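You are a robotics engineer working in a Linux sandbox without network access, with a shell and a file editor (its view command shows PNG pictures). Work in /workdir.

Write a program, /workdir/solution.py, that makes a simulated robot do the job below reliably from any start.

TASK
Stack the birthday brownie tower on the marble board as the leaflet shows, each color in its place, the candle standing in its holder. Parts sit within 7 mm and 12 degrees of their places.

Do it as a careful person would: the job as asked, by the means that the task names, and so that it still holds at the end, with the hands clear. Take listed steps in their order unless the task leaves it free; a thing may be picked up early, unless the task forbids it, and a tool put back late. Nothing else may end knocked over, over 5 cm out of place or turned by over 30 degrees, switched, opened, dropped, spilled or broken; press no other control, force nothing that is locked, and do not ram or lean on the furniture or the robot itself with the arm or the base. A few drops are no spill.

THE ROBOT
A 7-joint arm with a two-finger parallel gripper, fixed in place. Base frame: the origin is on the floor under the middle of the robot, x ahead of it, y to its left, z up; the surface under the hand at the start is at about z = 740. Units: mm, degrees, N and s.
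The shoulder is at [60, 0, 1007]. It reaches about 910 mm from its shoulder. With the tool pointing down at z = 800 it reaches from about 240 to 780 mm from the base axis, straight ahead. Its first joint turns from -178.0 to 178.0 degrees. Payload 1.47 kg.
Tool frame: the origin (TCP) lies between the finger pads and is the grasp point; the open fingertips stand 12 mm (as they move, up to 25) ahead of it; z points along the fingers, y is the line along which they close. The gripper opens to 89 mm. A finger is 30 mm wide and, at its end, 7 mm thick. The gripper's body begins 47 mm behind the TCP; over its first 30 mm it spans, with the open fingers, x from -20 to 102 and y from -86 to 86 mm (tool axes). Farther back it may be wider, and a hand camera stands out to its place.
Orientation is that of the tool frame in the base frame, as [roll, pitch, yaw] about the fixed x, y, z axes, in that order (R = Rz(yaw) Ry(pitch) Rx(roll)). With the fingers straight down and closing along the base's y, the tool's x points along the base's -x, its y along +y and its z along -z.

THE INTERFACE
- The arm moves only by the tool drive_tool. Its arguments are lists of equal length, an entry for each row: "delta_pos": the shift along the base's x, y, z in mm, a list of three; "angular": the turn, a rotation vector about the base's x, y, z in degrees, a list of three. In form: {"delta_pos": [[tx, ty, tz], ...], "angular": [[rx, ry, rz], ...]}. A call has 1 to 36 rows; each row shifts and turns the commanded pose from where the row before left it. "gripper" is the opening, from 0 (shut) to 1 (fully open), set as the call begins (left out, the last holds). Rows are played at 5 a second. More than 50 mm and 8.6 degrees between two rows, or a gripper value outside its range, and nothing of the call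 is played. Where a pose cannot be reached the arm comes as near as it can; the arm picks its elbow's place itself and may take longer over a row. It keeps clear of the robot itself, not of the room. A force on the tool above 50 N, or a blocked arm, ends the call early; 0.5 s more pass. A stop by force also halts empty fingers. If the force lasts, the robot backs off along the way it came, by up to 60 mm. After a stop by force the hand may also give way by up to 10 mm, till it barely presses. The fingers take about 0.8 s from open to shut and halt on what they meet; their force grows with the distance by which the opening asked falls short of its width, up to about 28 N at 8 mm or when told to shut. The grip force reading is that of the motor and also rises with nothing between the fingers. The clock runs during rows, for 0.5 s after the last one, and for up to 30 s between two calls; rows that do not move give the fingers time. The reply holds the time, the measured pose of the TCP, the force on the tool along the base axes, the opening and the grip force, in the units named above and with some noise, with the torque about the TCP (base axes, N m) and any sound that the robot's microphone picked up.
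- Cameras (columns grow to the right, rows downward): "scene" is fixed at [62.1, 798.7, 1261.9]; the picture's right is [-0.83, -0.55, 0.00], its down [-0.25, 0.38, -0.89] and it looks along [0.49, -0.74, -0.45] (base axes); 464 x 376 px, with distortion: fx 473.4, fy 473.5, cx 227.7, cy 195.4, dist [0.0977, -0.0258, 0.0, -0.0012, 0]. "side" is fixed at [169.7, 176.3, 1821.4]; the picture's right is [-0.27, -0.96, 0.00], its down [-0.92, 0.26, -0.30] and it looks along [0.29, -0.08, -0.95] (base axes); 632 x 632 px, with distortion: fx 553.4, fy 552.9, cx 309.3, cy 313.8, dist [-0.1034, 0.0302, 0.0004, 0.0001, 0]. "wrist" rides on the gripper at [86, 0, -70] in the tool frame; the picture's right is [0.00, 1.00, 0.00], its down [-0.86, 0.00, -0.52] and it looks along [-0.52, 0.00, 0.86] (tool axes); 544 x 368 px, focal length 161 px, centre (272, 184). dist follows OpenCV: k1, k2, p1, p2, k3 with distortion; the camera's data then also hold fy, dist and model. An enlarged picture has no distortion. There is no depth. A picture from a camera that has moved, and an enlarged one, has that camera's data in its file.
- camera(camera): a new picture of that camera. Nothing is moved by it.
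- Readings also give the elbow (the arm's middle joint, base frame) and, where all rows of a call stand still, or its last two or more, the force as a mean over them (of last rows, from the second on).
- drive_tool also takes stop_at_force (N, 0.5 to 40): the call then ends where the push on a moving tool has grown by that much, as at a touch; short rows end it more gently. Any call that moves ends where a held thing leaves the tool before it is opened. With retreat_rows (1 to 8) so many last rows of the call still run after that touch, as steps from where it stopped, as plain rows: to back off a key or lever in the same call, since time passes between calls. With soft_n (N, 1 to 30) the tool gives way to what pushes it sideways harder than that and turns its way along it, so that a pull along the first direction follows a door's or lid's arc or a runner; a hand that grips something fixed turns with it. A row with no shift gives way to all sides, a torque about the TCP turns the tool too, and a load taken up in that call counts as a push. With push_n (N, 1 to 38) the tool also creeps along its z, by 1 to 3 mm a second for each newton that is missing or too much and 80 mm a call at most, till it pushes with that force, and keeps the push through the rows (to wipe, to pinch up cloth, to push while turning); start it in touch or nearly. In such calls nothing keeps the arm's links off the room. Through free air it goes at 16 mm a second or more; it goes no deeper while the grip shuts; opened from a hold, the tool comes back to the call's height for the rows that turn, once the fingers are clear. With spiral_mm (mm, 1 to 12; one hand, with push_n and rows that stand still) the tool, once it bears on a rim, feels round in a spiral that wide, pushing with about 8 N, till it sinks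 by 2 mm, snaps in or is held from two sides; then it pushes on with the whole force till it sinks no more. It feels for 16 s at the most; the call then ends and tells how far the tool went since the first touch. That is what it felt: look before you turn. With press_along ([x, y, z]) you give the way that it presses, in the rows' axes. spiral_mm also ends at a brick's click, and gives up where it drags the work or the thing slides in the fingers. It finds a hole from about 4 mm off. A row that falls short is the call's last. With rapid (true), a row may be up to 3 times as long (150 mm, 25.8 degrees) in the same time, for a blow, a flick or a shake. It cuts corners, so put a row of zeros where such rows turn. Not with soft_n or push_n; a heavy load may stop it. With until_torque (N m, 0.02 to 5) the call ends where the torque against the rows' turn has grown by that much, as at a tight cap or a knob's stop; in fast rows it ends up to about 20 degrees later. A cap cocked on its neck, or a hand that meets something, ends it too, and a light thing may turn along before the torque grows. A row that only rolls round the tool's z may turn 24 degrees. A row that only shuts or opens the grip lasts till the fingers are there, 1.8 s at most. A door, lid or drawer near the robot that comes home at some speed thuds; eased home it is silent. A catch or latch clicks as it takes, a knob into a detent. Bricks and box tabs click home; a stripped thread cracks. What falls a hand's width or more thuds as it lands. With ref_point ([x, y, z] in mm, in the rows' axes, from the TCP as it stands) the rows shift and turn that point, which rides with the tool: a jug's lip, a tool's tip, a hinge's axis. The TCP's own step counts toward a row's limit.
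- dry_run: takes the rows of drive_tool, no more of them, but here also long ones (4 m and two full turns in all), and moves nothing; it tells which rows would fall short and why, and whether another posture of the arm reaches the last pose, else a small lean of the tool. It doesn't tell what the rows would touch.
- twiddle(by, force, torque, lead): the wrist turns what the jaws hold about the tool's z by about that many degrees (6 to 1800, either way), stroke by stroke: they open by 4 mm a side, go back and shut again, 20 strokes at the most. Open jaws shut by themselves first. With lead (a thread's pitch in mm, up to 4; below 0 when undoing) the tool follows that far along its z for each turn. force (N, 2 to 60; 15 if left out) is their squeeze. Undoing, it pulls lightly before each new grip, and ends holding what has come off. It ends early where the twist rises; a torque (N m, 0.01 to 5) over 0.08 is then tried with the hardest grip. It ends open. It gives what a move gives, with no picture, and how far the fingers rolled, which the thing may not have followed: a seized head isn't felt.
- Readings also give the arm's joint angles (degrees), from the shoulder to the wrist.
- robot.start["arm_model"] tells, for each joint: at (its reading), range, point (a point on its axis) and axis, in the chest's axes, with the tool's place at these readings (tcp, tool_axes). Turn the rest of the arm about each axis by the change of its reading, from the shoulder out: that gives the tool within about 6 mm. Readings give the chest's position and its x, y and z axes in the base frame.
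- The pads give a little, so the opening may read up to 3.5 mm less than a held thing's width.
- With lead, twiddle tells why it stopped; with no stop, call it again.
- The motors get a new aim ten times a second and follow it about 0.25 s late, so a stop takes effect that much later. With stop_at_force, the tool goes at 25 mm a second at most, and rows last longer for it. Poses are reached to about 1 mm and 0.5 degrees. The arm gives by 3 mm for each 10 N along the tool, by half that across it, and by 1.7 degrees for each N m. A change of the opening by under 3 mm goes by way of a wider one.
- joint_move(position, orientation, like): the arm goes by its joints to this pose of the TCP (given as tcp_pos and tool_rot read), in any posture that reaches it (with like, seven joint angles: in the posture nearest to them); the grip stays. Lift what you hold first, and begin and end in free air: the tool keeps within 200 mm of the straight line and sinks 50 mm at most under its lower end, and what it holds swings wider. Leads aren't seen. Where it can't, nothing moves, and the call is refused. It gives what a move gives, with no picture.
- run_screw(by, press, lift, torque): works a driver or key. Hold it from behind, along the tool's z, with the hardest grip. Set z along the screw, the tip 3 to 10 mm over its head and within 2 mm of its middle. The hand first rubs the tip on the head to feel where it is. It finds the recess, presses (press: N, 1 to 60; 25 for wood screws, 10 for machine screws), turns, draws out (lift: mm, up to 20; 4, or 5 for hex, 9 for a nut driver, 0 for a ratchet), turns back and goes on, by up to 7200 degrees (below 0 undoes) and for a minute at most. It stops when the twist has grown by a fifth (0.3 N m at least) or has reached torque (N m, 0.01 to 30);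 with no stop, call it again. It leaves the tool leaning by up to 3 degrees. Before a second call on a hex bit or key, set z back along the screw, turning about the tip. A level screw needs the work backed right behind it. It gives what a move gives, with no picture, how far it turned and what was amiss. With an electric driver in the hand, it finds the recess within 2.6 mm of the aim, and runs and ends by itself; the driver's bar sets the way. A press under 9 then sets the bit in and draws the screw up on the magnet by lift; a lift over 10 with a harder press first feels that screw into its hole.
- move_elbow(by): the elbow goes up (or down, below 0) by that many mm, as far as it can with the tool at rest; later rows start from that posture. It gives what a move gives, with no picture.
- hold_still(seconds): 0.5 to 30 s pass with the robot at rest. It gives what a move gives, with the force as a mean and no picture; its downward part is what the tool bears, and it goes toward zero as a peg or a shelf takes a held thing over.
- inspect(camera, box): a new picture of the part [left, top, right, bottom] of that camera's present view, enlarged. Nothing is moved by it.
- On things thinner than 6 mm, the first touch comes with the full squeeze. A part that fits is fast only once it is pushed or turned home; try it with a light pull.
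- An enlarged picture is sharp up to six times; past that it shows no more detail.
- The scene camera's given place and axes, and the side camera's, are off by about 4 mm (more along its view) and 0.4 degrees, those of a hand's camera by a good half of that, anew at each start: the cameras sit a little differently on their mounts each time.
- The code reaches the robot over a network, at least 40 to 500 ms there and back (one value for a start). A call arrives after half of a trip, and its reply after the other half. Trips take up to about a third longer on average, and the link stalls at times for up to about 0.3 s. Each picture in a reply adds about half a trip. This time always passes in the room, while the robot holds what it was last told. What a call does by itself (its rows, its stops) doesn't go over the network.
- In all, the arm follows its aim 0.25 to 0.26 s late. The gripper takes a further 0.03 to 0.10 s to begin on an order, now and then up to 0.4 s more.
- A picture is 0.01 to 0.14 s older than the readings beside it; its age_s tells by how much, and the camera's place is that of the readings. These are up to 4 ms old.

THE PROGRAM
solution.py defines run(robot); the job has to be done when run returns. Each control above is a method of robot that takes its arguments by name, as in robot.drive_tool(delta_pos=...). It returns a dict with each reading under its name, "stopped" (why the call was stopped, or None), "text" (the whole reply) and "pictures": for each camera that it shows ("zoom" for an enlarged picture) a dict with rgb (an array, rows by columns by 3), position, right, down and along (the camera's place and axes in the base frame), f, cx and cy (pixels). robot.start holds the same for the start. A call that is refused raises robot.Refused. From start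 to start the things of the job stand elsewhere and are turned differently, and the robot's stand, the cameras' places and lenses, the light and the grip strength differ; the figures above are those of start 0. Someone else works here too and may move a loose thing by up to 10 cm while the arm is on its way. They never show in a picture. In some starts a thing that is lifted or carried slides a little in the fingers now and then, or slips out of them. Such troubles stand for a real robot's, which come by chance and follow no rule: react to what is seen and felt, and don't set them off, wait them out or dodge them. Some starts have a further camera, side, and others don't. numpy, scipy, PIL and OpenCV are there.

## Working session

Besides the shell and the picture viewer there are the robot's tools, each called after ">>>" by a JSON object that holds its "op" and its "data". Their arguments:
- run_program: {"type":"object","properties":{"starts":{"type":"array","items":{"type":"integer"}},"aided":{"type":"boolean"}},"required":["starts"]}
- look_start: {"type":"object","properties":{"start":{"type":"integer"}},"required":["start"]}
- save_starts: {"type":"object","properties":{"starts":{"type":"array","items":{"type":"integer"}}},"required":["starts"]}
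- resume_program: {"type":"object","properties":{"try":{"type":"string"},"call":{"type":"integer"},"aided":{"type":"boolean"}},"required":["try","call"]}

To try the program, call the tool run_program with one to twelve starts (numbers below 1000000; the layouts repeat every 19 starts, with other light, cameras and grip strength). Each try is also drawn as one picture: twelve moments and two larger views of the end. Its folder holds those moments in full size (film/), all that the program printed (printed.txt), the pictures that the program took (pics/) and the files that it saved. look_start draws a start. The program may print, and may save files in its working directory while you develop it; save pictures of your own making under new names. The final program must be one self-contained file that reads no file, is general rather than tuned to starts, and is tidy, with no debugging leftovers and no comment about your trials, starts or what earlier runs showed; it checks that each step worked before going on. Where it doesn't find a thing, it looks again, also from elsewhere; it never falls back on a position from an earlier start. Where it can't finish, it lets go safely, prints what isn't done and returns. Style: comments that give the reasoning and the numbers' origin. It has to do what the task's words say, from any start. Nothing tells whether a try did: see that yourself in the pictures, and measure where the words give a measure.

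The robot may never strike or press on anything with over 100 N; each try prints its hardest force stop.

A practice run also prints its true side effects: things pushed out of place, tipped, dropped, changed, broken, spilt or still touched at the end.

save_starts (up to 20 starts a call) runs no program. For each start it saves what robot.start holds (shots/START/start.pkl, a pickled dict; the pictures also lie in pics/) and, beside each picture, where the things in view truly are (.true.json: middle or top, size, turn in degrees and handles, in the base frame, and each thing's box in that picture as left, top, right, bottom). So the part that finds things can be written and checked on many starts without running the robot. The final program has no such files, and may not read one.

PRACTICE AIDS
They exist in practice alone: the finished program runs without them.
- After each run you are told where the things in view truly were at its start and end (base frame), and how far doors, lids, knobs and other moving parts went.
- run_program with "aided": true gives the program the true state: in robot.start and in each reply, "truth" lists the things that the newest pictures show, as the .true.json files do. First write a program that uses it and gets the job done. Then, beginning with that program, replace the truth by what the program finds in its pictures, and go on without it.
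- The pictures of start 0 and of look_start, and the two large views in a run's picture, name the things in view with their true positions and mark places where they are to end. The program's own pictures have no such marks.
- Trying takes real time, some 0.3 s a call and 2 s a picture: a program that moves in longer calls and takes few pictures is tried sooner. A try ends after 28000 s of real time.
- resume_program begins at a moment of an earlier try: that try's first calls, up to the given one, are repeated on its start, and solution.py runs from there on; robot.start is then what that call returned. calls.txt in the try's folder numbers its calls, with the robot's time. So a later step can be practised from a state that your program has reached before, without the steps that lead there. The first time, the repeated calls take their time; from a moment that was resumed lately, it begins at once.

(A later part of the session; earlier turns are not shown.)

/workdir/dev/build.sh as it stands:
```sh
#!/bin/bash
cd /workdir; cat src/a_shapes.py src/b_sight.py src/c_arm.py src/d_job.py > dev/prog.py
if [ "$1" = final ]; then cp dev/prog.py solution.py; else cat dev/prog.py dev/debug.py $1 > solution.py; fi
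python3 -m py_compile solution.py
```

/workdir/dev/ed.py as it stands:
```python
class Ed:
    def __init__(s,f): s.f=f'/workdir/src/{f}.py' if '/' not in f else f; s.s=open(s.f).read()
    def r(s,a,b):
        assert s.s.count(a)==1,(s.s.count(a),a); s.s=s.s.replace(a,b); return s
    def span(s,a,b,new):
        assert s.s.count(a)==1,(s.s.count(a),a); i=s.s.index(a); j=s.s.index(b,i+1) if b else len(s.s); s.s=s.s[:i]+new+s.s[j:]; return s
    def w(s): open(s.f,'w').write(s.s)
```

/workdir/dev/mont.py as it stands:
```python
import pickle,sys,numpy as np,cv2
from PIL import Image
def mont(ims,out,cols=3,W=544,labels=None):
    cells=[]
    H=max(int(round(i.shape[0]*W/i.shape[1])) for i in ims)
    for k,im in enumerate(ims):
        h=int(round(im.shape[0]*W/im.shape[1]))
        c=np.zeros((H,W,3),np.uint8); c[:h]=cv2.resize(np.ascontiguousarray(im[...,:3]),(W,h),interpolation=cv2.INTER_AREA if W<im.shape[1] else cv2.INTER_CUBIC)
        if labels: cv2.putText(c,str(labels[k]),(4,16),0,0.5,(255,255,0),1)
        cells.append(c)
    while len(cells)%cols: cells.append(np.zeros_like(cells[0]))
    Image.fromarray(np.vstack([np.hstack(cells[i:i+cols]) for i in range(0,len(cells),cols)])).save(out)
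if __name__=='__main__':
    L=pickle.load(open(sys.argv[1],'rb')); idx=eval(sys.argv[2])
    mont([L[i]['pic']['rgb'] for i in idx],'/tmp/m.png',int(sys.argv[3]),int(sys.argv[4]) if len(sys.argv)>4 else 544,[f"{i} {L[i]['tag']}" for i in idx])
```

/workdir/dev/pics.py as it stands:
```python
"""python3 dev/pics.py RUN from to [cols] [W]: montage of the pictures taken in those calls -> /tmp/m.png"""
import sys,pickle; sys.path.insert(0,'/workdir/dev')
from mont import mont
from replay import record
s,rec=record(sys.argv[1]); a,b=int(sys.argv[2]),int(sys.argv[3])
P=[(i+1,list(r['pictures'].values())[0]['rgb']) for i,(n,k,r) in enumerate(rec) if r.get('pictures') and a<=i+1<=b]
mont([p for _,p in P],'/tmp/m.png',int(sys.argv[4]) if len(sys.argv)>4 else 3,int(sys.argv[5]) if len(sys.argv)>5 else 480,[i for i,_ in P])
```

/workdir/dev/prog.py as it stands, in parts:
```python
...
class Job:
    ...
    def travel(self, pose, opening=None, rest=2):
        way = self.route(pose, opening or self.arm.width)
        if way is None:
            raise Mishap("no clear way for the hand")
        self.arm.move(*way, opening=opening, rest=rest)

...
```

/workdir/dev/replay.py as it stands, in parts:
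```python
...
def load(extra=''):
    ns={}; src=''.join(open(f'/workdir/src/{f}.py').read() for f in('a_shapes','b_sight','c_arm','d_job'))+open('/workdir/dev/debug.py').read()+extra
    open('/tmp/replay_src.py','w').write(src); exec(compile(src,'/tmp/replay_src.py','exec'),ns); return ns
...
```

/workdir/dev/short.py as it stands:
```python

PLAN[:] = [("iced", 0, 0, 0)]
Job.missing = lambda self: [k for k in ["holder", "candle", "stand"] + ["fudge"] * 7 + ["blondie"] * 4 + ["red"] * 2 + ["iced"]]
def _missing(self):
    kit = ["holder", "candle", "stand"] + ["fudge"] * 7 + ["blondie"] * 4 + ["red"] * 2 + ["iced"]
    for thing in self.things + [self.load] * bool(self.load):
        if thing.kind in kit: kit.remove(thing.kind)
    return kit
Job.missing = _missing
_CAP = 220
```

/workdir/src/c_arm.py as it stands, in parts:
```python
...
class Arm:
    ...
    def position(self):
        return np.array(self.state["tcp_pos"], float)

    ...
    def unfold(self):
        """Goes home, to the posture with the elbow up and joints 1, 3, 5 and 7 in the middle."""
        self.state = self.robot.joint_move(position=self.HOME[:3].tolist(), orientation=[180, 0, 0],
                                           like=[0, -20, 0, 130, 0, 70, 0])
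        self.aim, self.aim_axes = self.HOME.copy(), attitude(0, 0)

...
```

```bash
cd /workdir && grep -v "fit s" runs/012_start4/trace.txt | cut -c1-200 | sed -n '/^\[12[0-9] /,$p' | head -40; python3 dev/pics.py 012_start4 27 45 3 480
```

```text
[120 t=222] fill 0
[120 t=222] fetch
[120 t=222] examine iced
[121 t=222]    j drive_tool [410, -254, 858] [180, -15, -85] [-37, -2, 5, 142, -22, 33, 70]
[124 t=227]    j drive_tool [348, -241, 827] [180, -45, -35] [24, -36, -84, 160, -148, 20, 108]
[127 t=232]    j drive_tool [378, -297, 859] [-180, -15, 15] [108, -25, -154, 105, -176, -46, 113]
[129 t=236]    fit examine iced [416.8, -272.4, 703.6] yaw 53.5 lean 4.6 m 0.18 s 0.52 d [4.4, 16.4, -54.8] err [-192.2, -278.4, -68.4] -30.5 tilt 0
[129 t=236]    fit examine iced [426.4, -281.1, 718.9] yaw 163.3 lean 79.3 m 0.12 s 0.47 d [14.0, 7.7, -39.5] err [-182.6, -287.1, -53.1] -10.7 tilt 0
[129 t=236] !! examine the iced is not where it seemed to be
[129 t=236] !! fetch the iced is not where it seemed to be
[129 t=236] !! fill the iced is not where it seemed to be
[129 t=236] withdraw
[131 t=240] go_home
[131 t=240]    j drive_tool [403, -144, 961] [-180, -8, 7] [140, -5, -165, 111, -176, -58, 146]
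[133 t=243] !! go_home the arm fell short of its goal
[133 t=243] !! withdraw the arm fell short of its goal
[133 t=243] withdraw
[135 t=246] go_home
[135 t=246]    j drive_tool [404, -132, 1002] [-179, -7, 7] [139, -3, -162, 106, -176, -64, 148]
[137 t=249] !! go_home the arm fell short of its goal
[137 t=249] !! withdraw the arm fell short of its goal
[137 t=249] withdraw
[140 t=253] !! withdraw the arm fell short of its goal
[140 t=253] withdraw
[143 t=256] !! withdraw the arm fell short of its goal
[143 t=256] withdraw
[146 t=260] !! withdraw the arm fell short of its goal
[146 t=260] withdraw
[149 t=264] !! withdraw the arm fell short of its goal
[149 t=264] withdraw
[152 t=268] !! withdraw the arm fell short of its goal
[152 t=268] withdraw
[155 t=271] !! withdraw the arm fell short of its goal
[155 t=271] go_home
[157 t=274] !! go_home the arm fell short of its goal
[157 t=274] Traceback (most recent call last):
  File "solution.py", line 1296, in run
    _run(_Recorder(robot))
    ~~~~^^^^^^^^^^^^^^^^^^
  File "solution.py", line 1240, in run
```

View /tmp/m.png

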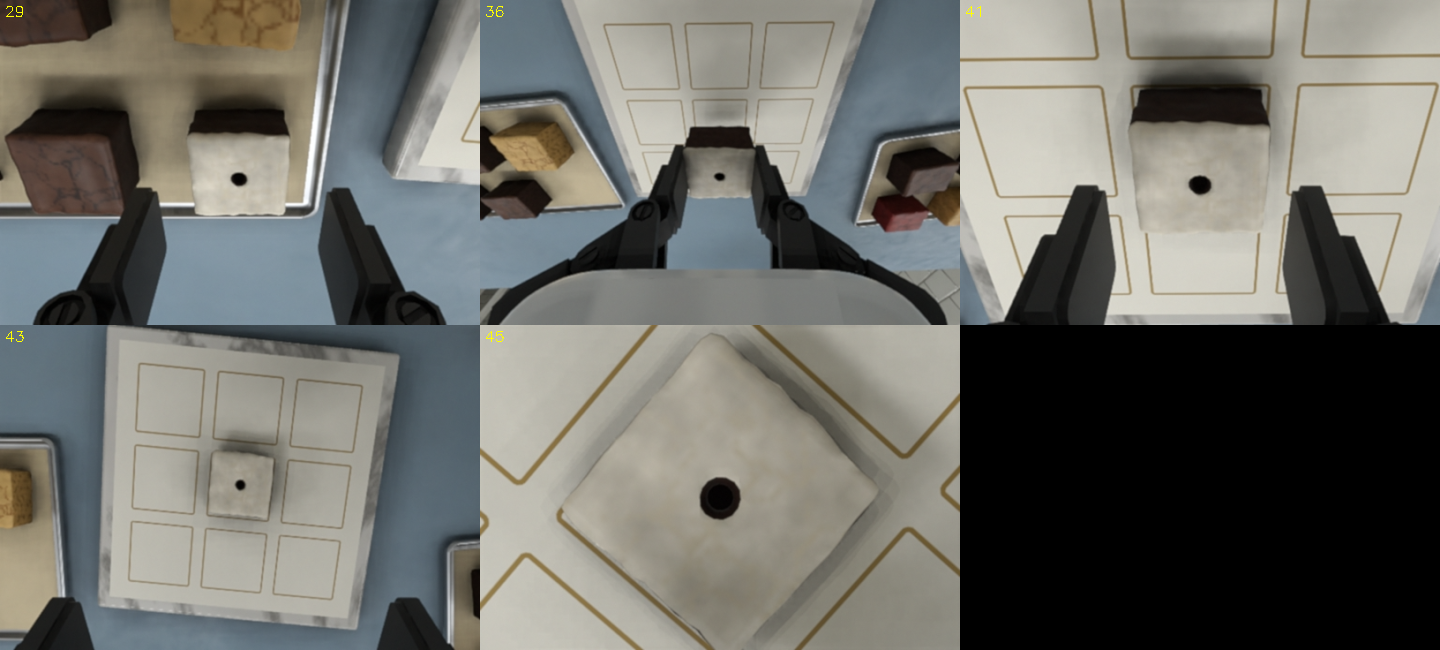

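```bash
cd /workdir && cat > /tmp/k.py <<'E'
import pickle,numpy as np,cv2
from scipy.optimize import least_squares
s=pickle.load(open('shots/0/start.pkl','rb')); m=s['arm_model']
P,A,at=np.array(m['point']),np.array(m['axis']),np.array(m['at'])
def fk(q):
    R,t=np.eye(3),np.zeros(3)
    for p,a,d in zip(P,A,q-at):
        r=cv2.Rodrigues(a*np.radians(d))[0]; t=R@(p-r@p)+t; R=R@r
    return R@m['tcp']+t+[0,0,1007],R@np.array(m['tool_axes']).T
def ik(r,z,tilt):
    f=lambda v:(lambda p,R:[p[0]-r,p[2]-z,5*(np.degrees(np.arctan2(R[0,2],-R[2,2]))-tilt)])(*fk(np.array([0,v[0],0,v[1],0,v[2],0])))
    b=least_squares(f,[20,100,50]); return np.round(b.x).astype(int).tolist() if b.cost<1 else None
for z in (790,900,990):
  for tilt in (-30,0,15,25,31,45,60):
    print(z,tilt,[ik(r,z,tilt) for r in (400,500,600,700,800,870)])
E
python3 /tmp/k.py
```

```text
790 -30 [[16, 127, 66], [32, 103, 75], [52, 68, 90], None, None, None]
790 0 [[-3, 155, 28], [12, 135, 33], [27, 112, 41], [45, 82, 53], None, None]
790 15 [[-8, 168, 5], [8, 148, 9], [22, 127, 17], [36, 102, 27], [56, 66, 43], None]
790 25 [[-5, 174, -14], [9, 155, -9], [21, 134, -1], [34, 111, 10], [51, 81, 23], [70, 45, 40]]
790 31 [[0, 177, -28], [11, 158, -20], [22, 138, -11], [34, 115, -1], [49, 87, 12], [65, 58, 26]]
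790 45 [[22, 178, -65], [22, 162, -49], [29, 143, -37], [38, 122, -25], [50, 96, -12], [62, 72, 0]]
790 60 [[50, 172, -102], [40, 159, -80], [41, 143, -63], [47, 123, -49], [56, 99, -35], [67, 76, -23]]
900 -30 [[5, 122, 83], [23, 97, 90], [46, 60, 104], None, None, None]
900 0 [[-20, 149, 51], [-1, 130, 51], [17, 107, 56], [37, 76, 67], None, None]
900 15 [[-31, 162, 34], [-9, 144, 30], [9, 123, 33], [26, 98, 41], [49, 61, 55], None]
900 25 [[-37, 171, 21], [-13, 153, 15], [5, 133, 17], [22, 109, 24], [41, 79, 35], [64, 39, 52]]
900 31 [[-39, 176, 13], [-13, 157, 5], [5, 137, 7], [21, 115, 13], [38, 87, 24], [56, 57, 37]]
900 45 [[-36, 185, -14], [-9, 166, -22], [7, 146, -18], [21, 125, -11], [37, 99, -1], [50, 76, 10]]
900 60 [[-5, 188, -63], [6, 169, -55], [17, 150, -47], [28, 129, -37], [40, 105, -25], [52, 84, -15]]
990 -30 [[0, 113, 98], [20, 87, 103], [49, 40, 121], None, None, None]
990 0 [[-26, 138, 68], [-6, 120, 66], [13, 97, 70], [36, 63, 81], None, None]
990 15 [[-39, 151, 53], [-17, 135, 47], [2, 115, 48], [21, 90, 54], [49, 46, 70], None]
990 25 [[-47, 160, 42], [-23, 145, 33], [-3, 126, 32], [15, 103, 37], [37, 71, 47], None]
990 31 [[-52, 165, 35], [-25, 150, 24], [-5, 132, 23], [13, 109, 27], [33, 80, 36], [54, 45, 50]]
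990 45 [[-60, 177, 18], [-28, 161, 1], [-7, 143, -1], [11, 122, 3], [28, 96, 11], [43, 72, 20]]
990 60 [[-61, 188, -8], [-21, 170, -29], [-1, 150, -29], [14, 129, -24], [30, 105, -15], [42, 84, -6]]
```

```bash
cd /workdir && python3 - <<'E'
import pickle,numpy as np
s,rec=pickle.load(open('runs/012_start4/rec.pkl','rb'))
for i in (131,134,138):
    n,k,r=rec[i]; print(i+1,n,list(r.keys())); print(r['text'][:700]); print()
E
```

```text
132 drive_tool ['stopped', 'text', 't', 'tcp_pos', 'tool_rot', 'contact_force', 'wrist_torque', 'gripper_width', 'grasp_force', 'joint angles', 'elbow', 'out of reach, approached as far as the arm can', "joints allow a turn about the tool's z of", 'chest position', 'chest axes', 'truth', 'pictures']
t: 242.1
tcp_pos: [402.9, -143.7, 961.1]
tool_rot: [-179.7, -7.6, 7.1]
contact_force: [-0.1, -0.2, -0.2]
wrist_torque: [0.02, 0.04, 0.02]
gripper_width: 88.4
grasp_force: 0.1
joint angles: [140.2, -5.2, -165.4, 110.9, -176.5, -57.8, 145.8]
elbow: [128.9, -38.3, 1296.0]
out of reach, approached as far as the arm can: row 6 (row 6: joint 3, 5 at its end (1 is at the shoulder); short by 36.0 mm and 2.0 degrees)
joints allow a turn about the tool's z of: [30.0, -320.0]
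chest position: [0.0, 0.1, 1007.0]
chest axes: [[1.0, 0.0001, 0.0], [-0.0001, 1.0, 0.0], [0.0, 0.0, 1.0]]

135 drive_tool ['stopped', 'text', 't', 'tcp_pos', 'tool_rot', 'contact_force', 'mean force', 'wrist_torque', 'gripper_width', 'grasp_force', 'joint angles', 'elbow', "joints allow a turn about the tool's z of", 'chest position', 'chest axes', 'truth', 'pictures']
t: 246.4
tcp_pos: [401.6, -143.7, 1000.6]
tool_rot: [-179.7, -7.6, 7.2]
contact_force: [-0.4, -0.6, 0.2]
mean force: [-0.21, 0.38, 0.43]
wrist_torque: [0.01, 0.0, 0.02]
gripper_width: 88.4
grasp_force: 0.0
joint angles: [138.4, -3.7, -163.8, 106.2, -176.3, -64.1, 145.9]
elbow: [122.5, -35.2, 1298.3]
joints allow a turn about the tool's z of: [0.0, 0.0]
chest position: [0.0, 0.1, 1007.0]
chest axes: [[1.0, 0.0, 0.0], [0.0, 1.0, 0.0], [0.0, 0.0, 1.0]]

139 drive_tool ['stopped', 'text', 't', 'tcp_pos', 'tool_rot', 'contact_force', 'wrist_torque', 'gripper_width', 'grasp_force', 'joint angles', 'elbow', 'out of reach, approached as far as the arm can', "joints allow a turn about the tool's z of", 'chest position', 'chest axes', 'truth', 'pictures']
t: 251.4
tcp_pos: [402.1, -132.1, 1004.8]
tool_rot: [-179.2, -7.4, 6.6]
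contact_force: [0.3, 0.2, -0.9]
wrist_torque: [-0.01, 0.0, -0.02]
gripper_width: 88.4
grasp_force: 0.1
joint angles: [138.7, -3.1, -162.4, 106.3, -176.2, -64.9, 148.1]
elbow: [121.5, -32.0, 1298.9]
out of reach, approached as far as the arm can: row 1 (row 1: joint 3, 5 at its end (1 is at the shoulder); short by 10.0 mm and 1.0 degrees)
joints allow a turn about the tool's z of: [20.0, -320.0]
chest position: [0.0, 0.1, 1007.0]
chest axes: [[1.0, 0.0, 0.0], [0.0, 1.0, 0.0], [0.0, 0.0, 1.0]]
```

```bash
cd /workdir && python3 - <<'E'
import sys; sys.path.insert(0,'dev')
from ed import Ed
Ed('c_arm').r('''        """With the upper arm upright, joints 1 and 3 turn about the same line and creep in
        opposite ways, till one of them is at its end."""
        return abs(self.state["joint angles"][2]) > 60
''','''        """Where two joints turn about nearly the same line, 1 and 3 or 5 and 7, they creep in
        opposite ways, till one of them is at its end."""
        angles = self.state["joint angles"]
        return abs(angles[2]) > 60 or abs(angles[4]) > 90
''').r('''        if np.linalg.norm(error) > 10:
''','''        if np.linalg.norm(error) > 10 or "out of reach" in self.state["text"]:
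''').w()
e=Ed('d_job')
e.r('''        self.travel(self.arm.HOME, None if self.load else self.arm.OPEN)
        self.arm.unfold()
''','''        try:
            self.travel(self.arm.HOME, None if self.load else self.arm.OPEN)
        except Mishap:
            # A joint is at its end. The joint move sinks by 50 mm at most, so from this height it is safe.
            if self.arm.position[2] < self.table + 200:
                raise
        self.arm.unfold()
''')
e.r("((-50, 15), (0, 45), (50, 15), (0, 25), (-30, 35), (30, 35), (0, 60))","((-75, -15), (0, 0), (75, -15), (-50, 15), (0, 25), (50, 15), (-30, 30), (30, 30), (0, 40))")
e.r('''        """Close views from three sides tell how a thing lies."""''','''        """Close views from three sides tell how a thing lies; the later poses reach further."""''')
e.w()
E
sed -i 's/^PLAN\[:\] = .*/PLAN[:] = [(k, a, b, l - 1) for k, a, b, l in PLAN[9:]]/; /^Job.missing = lambda/d; s/_CAP = 220/_CAP = 230/' dev/short.py; dev/build.sh dev/short.py
```

```text
(no output)
```

>>> {"op": "run_program", "data": {"starts": [1,4,2], "aided": true}}

```text
start 1: the program ran to its end; ended at 294 s after 231 calls; force stops 0; side effects: none; picture: runs/013_start1/film.png
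truly, at the start (base frame, mm): marble board middle [587.0, -4.0, 749.0], turned -90.0 degrees; fudge brownie middle [502.0, 280.0, 758.0], turned -90.0 degrees; blondie middle [614.0, -373.0, 758.0], turned -96.0 degrees; blondie middle [498.0, 426.0, 758.0], turned -87.0 degrees; blondie middle [547.0, -292.0, 758.0], turned -99.0 degrees; blondie middle [579.0, 209.0, 758.0], turned -92.0 degrees; fudge brownie middle [631.0, -228.0, 758.0], turned -94.0 degrees; fudge brownie middle [576.0, 355.0, 758.0], turned -87.0 degrees; fudge brownie middle [539.0, -365.0, 758.0], turned -96.0 degrees; fudge brownie middle [500.0, 353.0, 758.0], turned -85.0 degrees; red velvet square middle [530.0, -437.0, 758.0], turned -96.0 degrees; fudge brownie middle [578.0, 282.0, 758.0], turned -84.0 degrees; fudge brownie middle [622.0, -301.0, 758.0], turned -100.0 degrees; red velvet square middle [555.0, -220.0, 758.0], turned -96.0 degrees; iced square middle [503.0, 207.0, 758.0], turned -89.0 degrees; candle holder middle [802.0, -156.0, 762.0], turned -64.0 degrees
truly, at the end (base frame, mm): marble board middle [587.0, -4.0, 749.0], turned -90.0 degrees; fudge brownie middle [502.0, 280.0, 758.0], turned -90.0 degrees; blondie middle [614.0, -373.0, 758.0], turned -96.0 degrees; blondie middle [498.0, 426.0, 758.0], turned -87.0 degrees; blondie middle [547.0, -292.0, 758.0], turned -99.0 degrees; blondie middle [579.0, 209.0, 758.0], turned -92.0 degrees; fudge brownie middle [617.0, 25.0, 772.0], turned -90.0 degrees; fudge brownie middle [576.0, 355.0, 758.0], turned -87.0 degrees; fudge brownie middle [539.0, -365.0, 758.0], turned -96.0 degrees; fudge brownie middle [500.0, 353.0, 758.0], turned -85.0 degrees; red velvet square middle [562.0, 27.0, 772.0],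 turned -90.0 degrees; fudge brownie middle [578.0, 282.0, 758.0], turned -84.0 degrees; fudge brownie middle [560.0, -34.0, 772.0], turned -90.0 degrees; red velvet square middle [615.0, -34.0, 772.0], turned 180.0 degrees; iced square middle [587.0, -5.0, 800.0], turned -90.0 degrees; candle holder middle [587.0, -5.0, 814.0], turned -26.0 degrees
Looking again: no room or reach to take the candle
Looking again: no room or reach to take the candle
Looking again: no room or reach to take the candle
solution.py", line 1290, in g
    r = f(self, *a, **k)
  File "solution.py", line 912, in fetch
    self.examine(body)
    ~~~~~~~~~~~~^^^^^^
  File "solution.py", line 1290, in g
    r = f(self, *a, **k)
  File "solution.py", line 832, in examine
    views.append(self.arm.look(body.centre, 60))
                 ~~~~~~~~~~~~~^^^^^^^^^^^^^^^^^
  File "solution.py", line 560, in look
    return view_of(self.robot.inspect(camera=camera, box=box)["pictures"]["zoom"])
                   ~~~~~~~~~~~~~~~~~~^^^^^^^^^^^^^^^^^^^^^^^^
  File "solution.py", line 1265, in call
    if len(_REC) > _CAP: raise SystemExit('call cap')
                         ^^^^^^^^^^^^^^^^^^^^^^^^^^^^
SystemExit: call cap

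calls 231 t 294 cpu 9

start 4: the program ran to its end; ended at 369 s after 231 calls; force stops 0; side effects: none; picture: runs/013_start4/film.png
truly, at the start (base frame, mm): marble board middle [607.0, 6.0, 749.0], turned -95.0 degrees; fudge brownie middle [524.0, 266.0, 758.0], turned -92.0 degrees; blondie middle [537.0, -351.0, 758.0], turned -84.0 degrees; blondie middle [525.0, 412.0, 758.0], turned -89.0 degrees; blondie middle [455.0, -286.0, 758.0], turned -87.0 degrees; blondie middle [600.0, 192.0, 758.0], turned -94.0 degrees; fudge brownie middle [523.0, -206.0, 758.0], turned -82.0 degrees; fudge brownie middle [601.0, 338.0, 758.0], turned -89.0 degrees; fudge brownie middle [462.0, -358.0, 758.0], turned -84.0 degrees; fudge brownie middle [525.0, 339.0, 758.0], turned -87.0 degrees; red velvet square middle [469.0, -431.0, 758.0], turned -84.0 degrees; fudge brownie middle [600.0, 265.0, 758.0], turned -86.0 degrees; fudge brownie middle [530.0, -278.0, 758.0], turned -87.0 degrees; red velvet square middle [448.0, -213.0, 758.0], turned -84.0 degrees; iced square middle [524.0, 193.0, 758.0], turned -90.0 degrees; candle holder middle [731.0, -206.0, 762.0], turned -95.0 degrees
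truly, at the end (base frame, mm): marble board middle [607.0, 6.0, 749.0], turned -95.0 degrees; fudge brownie middle [524.0, 266.0, 758.0], turned -92.0 degrees; blondie middle [537.0, -351.0, 758.0], turned -84.0 degrees; blondie middle [525.0, 412.0, 758.0], turned -89.0 degrees; blondie middle [455.0, -286.0, 758.0], turned -87.0 degrees; blondie middle [600.0, 192.0, 758.0], turned -94.0 degrees; fudge brownie middle [579.0, -20.0, 772.0], turned -96.0 degrees; fudge brownie middle [601.0, 338.0, 758.0], turned -89.0 degrees; fudge brownie middle [462.0, -358.0, 758.0], turned -84.0 degrees; fudge brownie middle [525.0, 339.0, 758.0], turned -87.0 degrees; red velvet square middle [584.0, 39.0, 772.0], turned -95.0 degrees; fudge brownie middle [640.0, 32.0, 772.0], turned -95.0 degrees; fudge brownie middle [530.0, -278.0, 758.0], turned -87.0 degrees; red velvet square middle [634.0, -23.0, 772.0], turned -5.0 degrees; iced square middle [606.0, 5.0, 800.0], turned -96.0 degrees; candle holder middle [606.0, 6.0, 814.0], turned 14.0 degrees
Looking again: the candle is not where it seemed to be
Looking again: the candle is not where it seemed to be
Looking again: the candle is not where it seemed to be

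    ~~~~~~~~~~~~^^^^^^
  File "solution.py", line 1290, in g
    r = f(self, *a, **k)
  File "solution.py", line 831, in examine
    self.travel(pose, self.arm.OPEN)
    ~~~~~~~~~~~^^^^^^^^^^^^^^^^^^^^^
  File "solution.py", line 629, in travel
    self.arm.move(*way, opening=opening, rest=rest)
    ~~~~~~~~~~~~~^^^^^^^^^^^^^^^^^^^^^^^^^^^^^^^^^^
  File "solution.py", line 512, in move
    self.state = self.robot.drive_tool(**self.rows(batch), **options)
                 ~~~~~~~~~~~~~~~~~~~~~^^^^^^^^^^^^^^^^^^^^^^^^^^^^^^^
  File "solution.py", line 1265, in call
    if len(_REC) > _CAP: raise SystemExit('call cap')
                         ^^^^^^^^^^^^^^^^^^^^^^^^^^^^
SystemExit: call cap

calls 231 t 368 cpu 8

start 2: the program ran to its end; ended at 334 s after 231 calls; force stops 0; side effects: none; picture: runs/013_start2/film.png
truly, at the start (base frame, mm): marble board middle [653.0, 7.0, 749.0], turned -92.0 degrees; fudge brownie middle [572.0, 253.0, 758.0], turned -84.0 degrees; blondie middle [587.0, -363.0, 758.0], turned -78.0 degrees; blondie middle [555.0, 398.0, 758.0], turned -82.0 degrees; blondie middle [498.0, -308.0, 758.0], turned -80.0 degrees; blondie middle [656.0, 189.0, 758.0], turned -87.0 degrees; fudge brownie middle [557.0, -221.0, 758.0], turned -75.0 degrees; fudge brownie middle [639.0, 334.0, 758.0], turned -81.0 degrees; fudge brownie middle [513.0, -379.0, 758.0], turned -78.0 degrees; fudge brownie middle [563.0, 325.0, 758.0], turned -80.0 degrees; red velvet square middle [528.0, -451.0, 758.0], turned -77.0 degrees; fudge brownie middle [648.0, 262.0, 758.0], turned -78.0 degrees; fudge brownie middle [572.0, -292.0, 758.0], turned -81.0 degrees; red velvet square middle [482.0, -237.0, 758.0], turned -77.0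 degrees; iced square middle [581.0, 180.0, 758.0], turned -83.0 degrees; candle holder middle [800.0, -154.0, 762.0], turned -101.0 degrees
truly, at the end (base frame, mm): marble board middle [653.0, 7.0, 749.0], turned -92.0 degrees; fudge brownie middle [624.0, -21.0, 772.0], turned -92.0 degrees; blondie middle [587.0, -363.0, 758.0], turned -78.0 degrees; blondie middle [555.0, 398.0, 758.0], turned -82.0 degrees; blondie middle [498.0, -308.0, 758.0], turned -80.0 degrees; blondie middle [656.0, 189.0, 758.0], turned -87.0 degrees; fudge brownie middle [490.0, -239.0, 758.0], turned -75.0 degrees; fudge brownie middle [639.0, 334.0, 758.0], turned -81.0 degrees; fudge brownie middle [513.0, -379.0, 758.0], turned -78.0 degrees; fudge brownie middle [563.0, 325.0, 758.0], turned -80.0 degrees; red velvet square middle [626.0, 39.0, 772.0], turned -92.0 degrees; fudge brownie middle [682.0, 35.0, 772.0], turned -92.0 degrees; fudge brownie middle [572.0, -292.0, 758.0], turned -81.0 degrees; red velvet square middle [680.0, -22.0, 772.0], turned -2.0 degrees; iced square middle [652.0, 8.0, 800.0], turned -92.0 degrees; candle holder middle [652.0, 8.0, 814.0], turned -107.0 degrees
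Looking again: no room or reach to take the candle
Looking again: no room or reach to take the candle
Looking again: no room or reach to take the candle
Looking again: no room or reach to take the candle
Looking again: no room or reach to take the candle
Looking again: no room or reach to take the candle
  r = f(self, *a, **k)
  File "solution.py", line 633, in go_home
    self.travel(self.arm.HOME, None if self.load else self.arm.OPEN)
    ~~~~~~~~~~~^^^^^^^^^^^^^^^^^^^^^^^^^^^^^^^^^^^^^^^^^^^^^^^^^^^^^
  File "solution.py", line 629, in travel
    self.arm.move(*way, opening=opening, rest=rest)
    ~~~~~~~~~~~~~^^^^^^^^^^^^^^^^^^^^^^^^^^^^^^^^^^
  File "solution.py", line 512, in move
    self.state = self.robot.drive_tool(**self.rows(batch), **options)
                 ~~~~~~~~~~~~~~~~~~~~~^^^^^^^^^^^^^^^^^^^^^^^^^^^^^^^
  File "solution.py", line 1265, in call
    if len(_REC) > _CAP: raise SystemExit('call cap')
                         ^^^^^^^^^^^^^^^^^^^^^^^^^^^^
SystemExit: call cap

calls 231 t 333 cpu 8
```

```bash
cd /workdir; for s in 1 4 2; do echo == $s; sed -n '/plant holder/,$p' runs/013_start$s/trace.txt | cut -c1-170 | head -48; done
```

```text
== 1
[101 t=140] plant holder
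[101 t=140]    j drive_tool [552, -35, 868] [-180, -25, 42] [-22, 5, 13, 134, 38, 30, -82]
[103 t=143]    fit plant hole [587.1, -4.6, 814.6] yaw 0.0 lean 0.0 m 0.89 s 0.93 d [-0.9, 0.7, 0.0] 
[103 t=143]    fit refit iced [587.1, -4.7, 800.6] yaw 0.1 lean 0.0 m 0.86 s 0.50 d [-0.9, 0.7, 0.0] err [0.1, -0.7, 0.6] 0.1 tilt 0
[103 t=143] fetch
[103 t=143] examine holder
[104 t=143]    dry would fall short: row 5, 6, 7, 8 (row 5: the arm is stretched; short by 12.0 mm and 5.0 degrees; no clear posture reaches the last pose from here; it d
[105 t=143]    j drive_tool [785, -122, 868] [180, -15, -61] [4, 58, -22, 52, 7, 64, 52]
[108 t=148]    j drive_tool [751, -141, 862] [180, -25, -11] [-8, 37, -4, 93, 6, 26, -4]
[111 t=151]    j drive_tool [772, -176, 870] [180, -15, 39] [-23, 56, 12, 52, 2, 64, -57]
[113 t=154]    fit examine holder [802.1, -156.5, 767.5] yaw -7.0 lean 3.4 m 0.91 s 1.04 d [1.1, -1.5, 4.9] err [0.1, -0.5, 5.5] -33.0 tilt 0
[114 t=154]    j drive_tool [799, -157, 828] [180, -25, 15] [-21, 52, 10, 71, 8, 36, -37]
[116 t=157]    fit refit holder [803.1, -156.4, 767.5] yaw -7.0 lean 3.4 m 0.93 s 0.99 d [0.9, 0.1, 0.0] err [1.1, -0.4, 5.5] -33.0 tilt 0
[118 t=158]    j drive_tool [799, -156, 801] [180, -25, 15] [-21, 55, 10, 71, 8, 34, -38]
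[120 t=162]   -> [799.6, -156.9, 801.2] [799.05, -156.97, 800.4, 15.0, 25.0] w 11.7 load [-11.07, 0.0, 32.01] 22.32
[121 t=163]    j drive_tool [588, -6, 877] [-180, -22, 42] [-32, 11, 28, 127, 23, 31, -66]
[124 t=166]    fit views_of_pin iced [586.5, -3.0, 794.7] yaw 0.1 lean 0.0 m 0.90 s 0.77 d [-0.6, 1.7, -5.8] err [-0.5, 1.0, -5.3] 0.1 tilt 0
[124 t=166]    fit measure_load holder [589.1, -5.4, 839.6] yaw -137.6 lean 2.8 m 0.93 s 0.61 d [-0.3, -0.2, -3.4] err [0.1, -0.4, 1.6] -19.6 tilt 5
[127 t=167]    fit views_of_pin iced [586.6, -2.9, 794.7] yaw 0.1 lean 0.0 m 0.90 s 0.77 d [-0.5, 1.8, -5.8] err [-0.4, 1.1, -5.3] 0.1 tilt 0
[127 t=167]    fit measure_load holder [586.3, -4.4, 837.0] yaw -137.6 lean 0.7 m 0.93 s 0.63 d [-0.0, -0.0, -0.1] err [0.3, -0.4, 2.0] -19.6 tilt 3
[127 t=167] line_up [587.09, -4.63, 817.56] -15.0
[131 t=174]   -> [585.3, -7.2, 870.1] [585.63, -7.64, 869.76, 42.55, 25.1] w 11.7 load [-12.76, 0.01, 35.14] 25.82
[131 t=174]    j drive_tool [586, -8, 853] [-180, -25, 42] [-34, 13, 30, 129, 29, 25, -73]
[132 t=178] let_go 21.7
[134 t=180] examine holder
[135 t=180]    j drive_tool [597, -22, 922] [180, 15, -76] [-15, 20, 8, 99, 12, 68, 63]
[138 t=185]    j drive_tool [579, -1, 924] [180, 0, -1] [-15, 12, 16, 110, -4, 58, 3]
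[141 t=189]    j drive_tool [591, 14, 922] [-180, 15, 74] [-15, 20, 25, 100, -24, 70, -55]
[143 t=192]    fit examine holder [587.4, -5.3, 814.1] yaw 0.3 lean 1.5 m 0.93 s 0.96 d [-0.7, -0.1, -0.4] err [0.4, -0.3, 0.1] 26.3 tilt 0
[143 t=192] plant candle
[143 t=192]    j drive_tool [551, -34, 883] [180, -25, 42] [-35, 4, 26, 134, 35, 32, -80]
[145 t=196]    fit plant hole [587.4, -5.2, 829.1] yaw 0.0 lean 0.0 m 0.90 s 0.93 d [-0.3, 0.0, 0.0] 
[145 t=196]    fit refit holder [587.5, -5.4, 814.1] yaw 0.3 lean 1.5 m 0.84 s 1.00 d [0.1, -0.0, 0.0] err [0.5, -0.4, 0.1] 26.3 tilt 0
[145 t=196] fetch
[145 t=196] examine candle
[146 t=196]    dry would fall short: row 5, 6, 7, 8 (row 5: the arm is stretched; short by 34.0 mm and 14.0 degrees; no clear posture reaches the last pose from here)
[147 t=196]    dry would fall short: row 4, 5, 6 (row 4: the arm is stretched; short by 52.0 mm and 10.0 degrees; no clear posture reaches the last pose from here; it doe
[148 t=196]    dry would fall short: row 5, 6, 7 (row 5: the arm is stretched; short by 11.0 mm and 3.0 degrees; no clear posture reaches the last pose from here; it does
[149 t=196]    j drive_tool [770, -187, 888] [-180, -25, -14] [-12, 40, -4, 82, 5, 32, -4]
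[152 t=200]    dry would fall short: row 3, 4, 5 (row 3: the arm is stretched; short by 5.0 mm and 6.0 degrees; no clear posture reaches the last pose from here; it does 
[153 t=200]    j drive_tool [781, -158, 879] [-180, -30, -44] [9, 45, -25, 80, -2, 33, 40]
[156 t=202]    j drive_tool [763, -217, 879] [-180, -30, 16] [-35, 44, 20, 80, 8, 34, -45]
[158 t=205]    fit examine candle [826.3, -204.2, 763.1] yaw 12.3 lean 2.0 m 0.77 s 0.65 d [4.3, -1.2, -13.5] 
[158 t=205]    fit examine candle [826.6, -204.3, 757.9] yaw 23.7 lean 1.8 m 0.74 s 0.61 d [4.6, -1.3, -18.7] 
[158 t=205] !! fetch no room or reach to take the candle
[158 t=205] !! plant no room or reach to take the candle
[158 t=205] withdraw
[160 t=208] go_home
== 4
[105 t=177] plant holder
[105 t=177]    j drive_tool [570, -20, 866] [-180, -25, 36] [-61, 12, 56, 134, 20, 22, -61]
[107 t=181]    fit plant hole [605.7, 6.3, 814.4] yaw 0.0 lean 0.0 m 0.90 s 0.93 d [-1.4, 0.6, 0.0] 
[107 t=181]    fit refit iced [605.9, 6.0, 800.4] yaw -6.6 lean 0.0 m 0.86 s 0.50 d [-1.2, 0.4, 0.0] err [-0.1, 0.0, 0.4] -0.6 tilt 0
[107 t=181] fetch
[107 t=181] examine holder
[108 t=181]    dry would fall short: row 6, 7, 8 (row 6: the arm is stretched; short by 21.0 mm and 10.0 degrees; no clear posture reaches the last pose from here; it doe
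[109 t=181]    j drive_tool [724, -203, 873] [-180, 0, -16] [-24, 55, 15, 52, -12, 75, 4]
[112 t=186]    dry would fall short: row 3, 4, 5, 6 (row 3: the arm is stretched; short by 9.0 mm and 27.0 degrees; no clear posture reaches the last pose from here; it d
[113 t=186]    j drive_tool [719, -173, 868] [-180, -15, -66] [-11, 41, 0, 78, -15, 53, 63]
[116 t=190]    j drive_tool [683, -190, 861] [-180, -25, -16] [-33, 29, 17, 108, -18, 20, 12]
[118 t=194]    fit examine holder [731.5, -206.6, 764.4] yaw -2.4 lean 7.5 m 0.91 s 1.00 d [-0.5, -0.6, 1.9] err [0.5, -0.6, 2.4] 2.6 tilt 0
[119 t=194]    j drive_tool [732, -202, 824] [-180, -25, -75] [-4, 48, -11, 76, -19, 47, 77]
[121 t=199]    fit refit holder [731.7, -206.6, 764.4] yaw -2.4 lean 7.5 m 0.91 s 0.99 d [0.1, -0.1, 0.0] err [0.7, -0.6, 2.4] 2.6 tilt 0
[123 t=201]    j drive_tool [732, -203, 796] [-180, -25, -75] [-5, 50, -10, 76, -21, 45, 79]
[125 t=205]   -> [732.1, -202.6, 796.2] [732.01, -202.85, 796.83, -75.0, 25.0] w 11.9 load [-9.99, 0.0, 30.46] 26.4
[126 t=207]    j drive_tool [602, 3, 876] [-180, -26, 36] [-61, 19, 59, 129, 3, 20, -45]
[129 t=211]    fit views_of_pin iced [602.5, 4.0, 800.5] yaw -6.6 lean 0.0 m 0.93 s 0.60 d [-3.2, -2.3, 0.1] err [-3.5, -2.0, 0.5] -0.6 tilt 0
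[129 t=211]    fit measure_load holder [606.0, 5.9, 843.3] yaw -144.5 lean 2.0 m 0.93 s 0.49 d [0.2, 0.1, -0.4] err [-0.0, 0.9, 1.3] 21.5 tilt 3
[132 t=214]    fit views_of_pin iced [602.6, 4.1, 800.5] yaw -6.6 lean 0.0 m 0.92 s 0.60 d [-3.2, -2.2, 0.1] err [-3.4, -1.9, 0.5] -0.6 tilt 0
[132 t=214]    fit measure_load holder [605.4, 5.3, 836.0] yaw -144.5 lean 1.3 m 0.93 s 0.49 d [-0.1, -0.1, 0.1] err [0.4, 0.3, 2.0] 21.5 tilt 2
[132 t=214] line_up [605.75, 6.3, 817.42] -15.0
[136 t=222]   -> [603.5, 4.3, 864.0] [603.42, 4.07, 864.47, 35.75, 24.37] w 11.9 load [-10.15, -0.0, 30.81] 25.74
[136 t=222]    j drive_tool [603, 4, 848] [180, -24, 36] [-54, 22, 51, 129, -2, 19, -41]
[137 t=226] let_go 21.9
[139 t=229] examine holder
[140 t=229]    j drive_tool [613, -13, 920] [180, 15, -74] [-29, 24, 26, 96, 4, 68, 69]
[143 t=235]    j drive_tool [598, 7, 921] [180, 0, 0] [-32, 19, 37, 105, -13, 60, 9]
[146 t=239]    j drive_tool [610, 25, 921] [180, 15, 76] [-28, 29, 45, 94, -34, 75, -49]
[148 t=243]    fit examine holder [605.5, 5.9, 813.7] yaw 1.3 lean 2.1 m 0.93 s 0.95 d [-0.5, -0.2, -0.7] err [-0.5, -0.1, -0.3] -12.7 tilt 0
[148 t=243] plant candle
[148 t=243]    j drive_tool [570, -20, 881] [180, -25, 36] [-65, 9, 60, 134, 21, 24, -60]
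[150 t=248]    fit plant hole [605.4, 5.9, 828.7] yaw 0.0 lean 0.0 m 0.91 s 0.93 d [-0.4, -0.4, 0.0] 
[150 t=248]    fit refit holder [605.6, 6.0, 813.7] yaw 1.3 lean 2.1 m 0.84 s 1.00 d [0.1, 0.1, 0.0] err [-0.4, 0.0, -0.3] -12.7 tilt 0
[150 t=248] fetch
[150 t=248] examine candle
[151 t=248]    dry would fall short: row 6, 7, 8 (row 6: the arm is stretched; short by 45.0 mm and 20.0 degrees; no clear posture reaches the last pose from here; it doe
[152 t=248]    j drive_tool [720, -257, 906] [-180, 0, -20] [-25, 65, 14, 27, -13, 89, 1]
[155 t=253]    dry would fall short: row 2, 3, 4, 5, 6 (row 2: the arm is stretched; short by 8.0 mm and 26.0 degrees; no clear posture reaches the last pose from here; i
[156 t=253]    j drive_tool [715, -227, 900] [180, -15, -70] [-17, 42, 2, 71, -16, 59, 61]
[159 t=257]    j drive_tool [678, -241, 892] [-180, -25, -20] [-36, 28, 16, 103, -14, 25, 8]
[161 t=261]    fit examine candle [726.6, -259.5, 763.7] yaw 8.8 lean 0.6 m 0.63 s 0.69 d [0.6, 0.5, -12.7] 
[161 t=261]    fit examine candle [726.5, -259.4, 759.0] yaw 20.1 lean 0.5 m 0.59 s 0.65 d [0.5, 0.6, -17.4] 
[161 t=261] !! examine the candle is not where it seemed to be
[161 t=261] !! fetch the candle is not where it seemed to be
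[161 t=261] !! plant the candle is not where it seemed to be
[161 t=261] withdraw
[163 t=265] go_home
== 2
[101 t=147] plant holder
[101 t=147]    j drive_tool [620, 45, 867] [-180, -25, -49] [-12, 19, 24, 116, -46, 42, 92]
[103 t=150]    fit plant hole [651.9, 7.4, 814.5] yaw 0.0 lean 0.0 m 0.95 s 0.95 d [-1.0, 0.7, 0.0] 
[103 t=150]    fit refit iced [651.5, 7.1, 800.5] yaw -0.9 lean 0.0 m 0.85 s 0.45 d [-1.4, 0.4, 0.0] err [-0.5, 0.1, 0.5] 1.1 tilt 0
[103 t=150] fetch
[103 t=150] examine holder
[104 t=150]    dry would fall short: row 3, 4, 5 (row 3: the arm is stretched; short by 65.0 mm and 13.0 degrees; no clear posture reaches the last pose from here; it doe
[105 t=150]    dry would fall short: row 3, 4, 5 (row 3: the arm is stretched; short by 21.0 mm and 4.0 degrees; no clear posture reaches the last pose from here; it does
[106 t=150]    dry would fall short: row 4, 5, 6, 7 (row 4: the arm is stretched; short by 7.0 mm and 3.0 degrees; no clear posture reaches the last pose from here; it do
[107 t=150]    j drive_tool [779, -117, 869] [-180, -15, -61] [-16, 55, 20, 56, -32, 65, 68]
[110 t=154]    j drive_tool [743, -141, 861] [180, -25, -11] [-40, 42, 34, 92, -40, 31, 24]
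[113 t=157]    j drive_tool [767, -177, 869] [180, -15, 39] [-40, 63, 49, 54, -32, 67, -44]
[115 t=160]    fit examine holder [800.1, -154.2, 766.9] yaw 1.2 lean 7.6 m 0.91 s 1.04 d [2.1, -2.2, 4.4] err [0.1, -0.2, 4.9] 12.2 tilt 0
[116 t=160]    j drive_tool [800, -152, 828] [-180, -25, -45] [-20, 55, 19, 66, -42, 45, 60]
[118 t=165]    fit refit holder [800.9, -155.3, 766.9] yaw 1.2 lean 7.6 m 0.93 s 0.98 d [0.8, -1.1, 0.0] err [0.9, -1.3, 4.9] 12.2 tilt 0
[120 t=166]    j drive_tool [800, -152, 800] [-180, -25, -45] [-19, 57, 18, 66, -43, 43, 61]
[122 t=170]   -> [799.6, -152.5, 800.2] [799.32, -151.95, 799.68, -45.0, 25.0] w 13.1 load [-11.34, 0.0, 31.49] 25.14
[123 t=172]    j drive_tool [650, 10, 876] [180, -25, -49] [-14, 22, 22, 110, -44, 43, 86]
[126 t=174]    fit views_of_pin iced [647.0, 13.4, 801.6] yaw -0.9 lean 0.0 m 0.79 s 0.31 d [-4.9, 6.0, 1.1] err [-5.0, 6.4, 1.6] 1.1 tilt 0
[126 t=174]    fit measure_load holder [652.0, 8.0, 840.9] yaw 131.2 lean 3.7 m 0.91 s 0.36 d [-0.5, 0.6, -2.2] err [0.0, -0.0, 2.9] -32.8 tilt 1
[129 t=176]    fit views_of_pin iced [647.0, 13.3, 801.6] yaw -0.9 lean 0.0 m 0.78 s 0.32 d [-4.8, 5.9, 1.1] err [-5.0, 6.3, 1.6] 1.1 tilt 0
[129 t=176]    fit measure_load holder [652.0, 7.0, 836.9] yaw 131.2 lean 0.4 m 0.92 s 0.39 d [0.3, -0.3, 0.5] err [-0.0, 0.0, 2.9] -32.8 tilt 4
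[129 t=176] line_up [651.89, 7.4, 817.46] -15.0
[133 t=182]   -> [648.5, 12.0, 867.3] [648.51, 11.78, 867.17, -48.8, 28.91] w 13.1 load [-12.4, -0.0, 32.88] 28.52
[133 t=182]    j drive_tool [649, 12, 853] [-180, -29, -49] [-10, 24, 19, 112, -53, 40, 95]
[134 t=186] let_go 23.1
[136 t=189] examine holder
[137 t=189]    j drive_tool [657, -8, 925] [180, 15, -74] [-26, 34, 28, 81, -1, 73, 73]
[140 t=192]    j drive_tool [640, 8, 925] [180, 0, 1] [-30, 28, 39, 92, -19, 66, 12]
[143 t=196]    j drive_tool [655, 23, 925] [180, 15, 76] [-24, 39, 46, 80, -40, 82, -49]
[145 t=200]    fit examine holder [651.7, 8.2, 814.2] yaw 0.9 lean 1.7 m 0.93 s 0.97 d [-0.5, 0.2, -0.3] err [-0.3, 0.2, 0.2] 17.9 tilt 0
[145 t=200] plant candle
[145 t=200]    j drive_tool [620, 46, 882] [-180, -25, -49] [-12, 18, 25, 115, -44, 44, 90]
[147 t=205]    fit plant hole [651.6, 8.4, 829.2] yaw 0.0 lean 0.0 m 0.94 s 0.93 d [-0.5, -0.1, 0.0] 
[147 t=205]    fit refit holder [651.7, 8.2, 814.2] yaw 0.9 lean 1.7 m 0.84 s 1.00 d [-0.0, -0.0, 0.0] err [-0.3, 0.2, 0.2] 17.9 tilt 0
[147 t=205] fetch
[147 t=205] examine candle
[148 t=205]    dry would fall short: row 4, 5, 6 (row 4: the arm is stretched; short by 81.0 mm and 15.0 degrees; no clear posture reaches the last pose from here; it doe
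[149 t=205]    dry would fall short: row 3, 4, 5 (row 3: the arm is stretched; short by 32.0 mm and 5.0 degrees; no clear posture reaches the last pose from here; it does
[150 t=205]    dry would fall short: row 4, 5, 6, 7 (row 4: the arm is stretched; short by 9.0 mm and 3.0 degrees; no clear posture reaches the last pose from here; it do
[151 t=205]    j drive_tool [775, -171, 877] [-180, -15, -65] [-18, 57, 18, 50, -30, 68, 65]
[154 t=209]    j drive_tool [737, -192, 869] [180, -25, -15] [-43, 42, 34, 90, -37, 32, 21]
[157 t=212]    j drive_tool [759, -228, 877] [-180, -15, 35] [-41, 65, 48, 48, -32, 70, -45]
[159 t=216]    fit examine candle [789.4, -206.7, 766.1] yaw 12.7 lean 0.3 m 0.66 s 0.74 d [-2.6, -0.7, -10.4] 
[159 t=216]    fit examine candle [789.3, -206.8, 763.0] yaw 21.7 lean 0.4 m 0.62 s 0.71 d [-2.7, -0.8, -13.4] 
[159 t=216] !! fetch no room or reach to take the candle
[159 t=216] !! plant no room or reach to take the candle
[159 t=216] withdraw
```

```bash
cd /workdir && python3 dev/pics.py 013_start1 104 158 4 400; cat dev/cls.py
```

```text
import sys; sys.path.insert(0,'/workdir/dev')
from prog import *
from mont import mont
PAL={'brown':(120,60,0),'yellow':(255,220,0),'red':(255,0,0),'white':(255,255,255),'pink':(255,100,220),'blue':(0,60,255)}
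def classes(v):
    im=np.full(v.rgb.shape,70,np.uint8)
    for k,c in PAL.items(): im[v.colour(k)>0]=c
    return im
```

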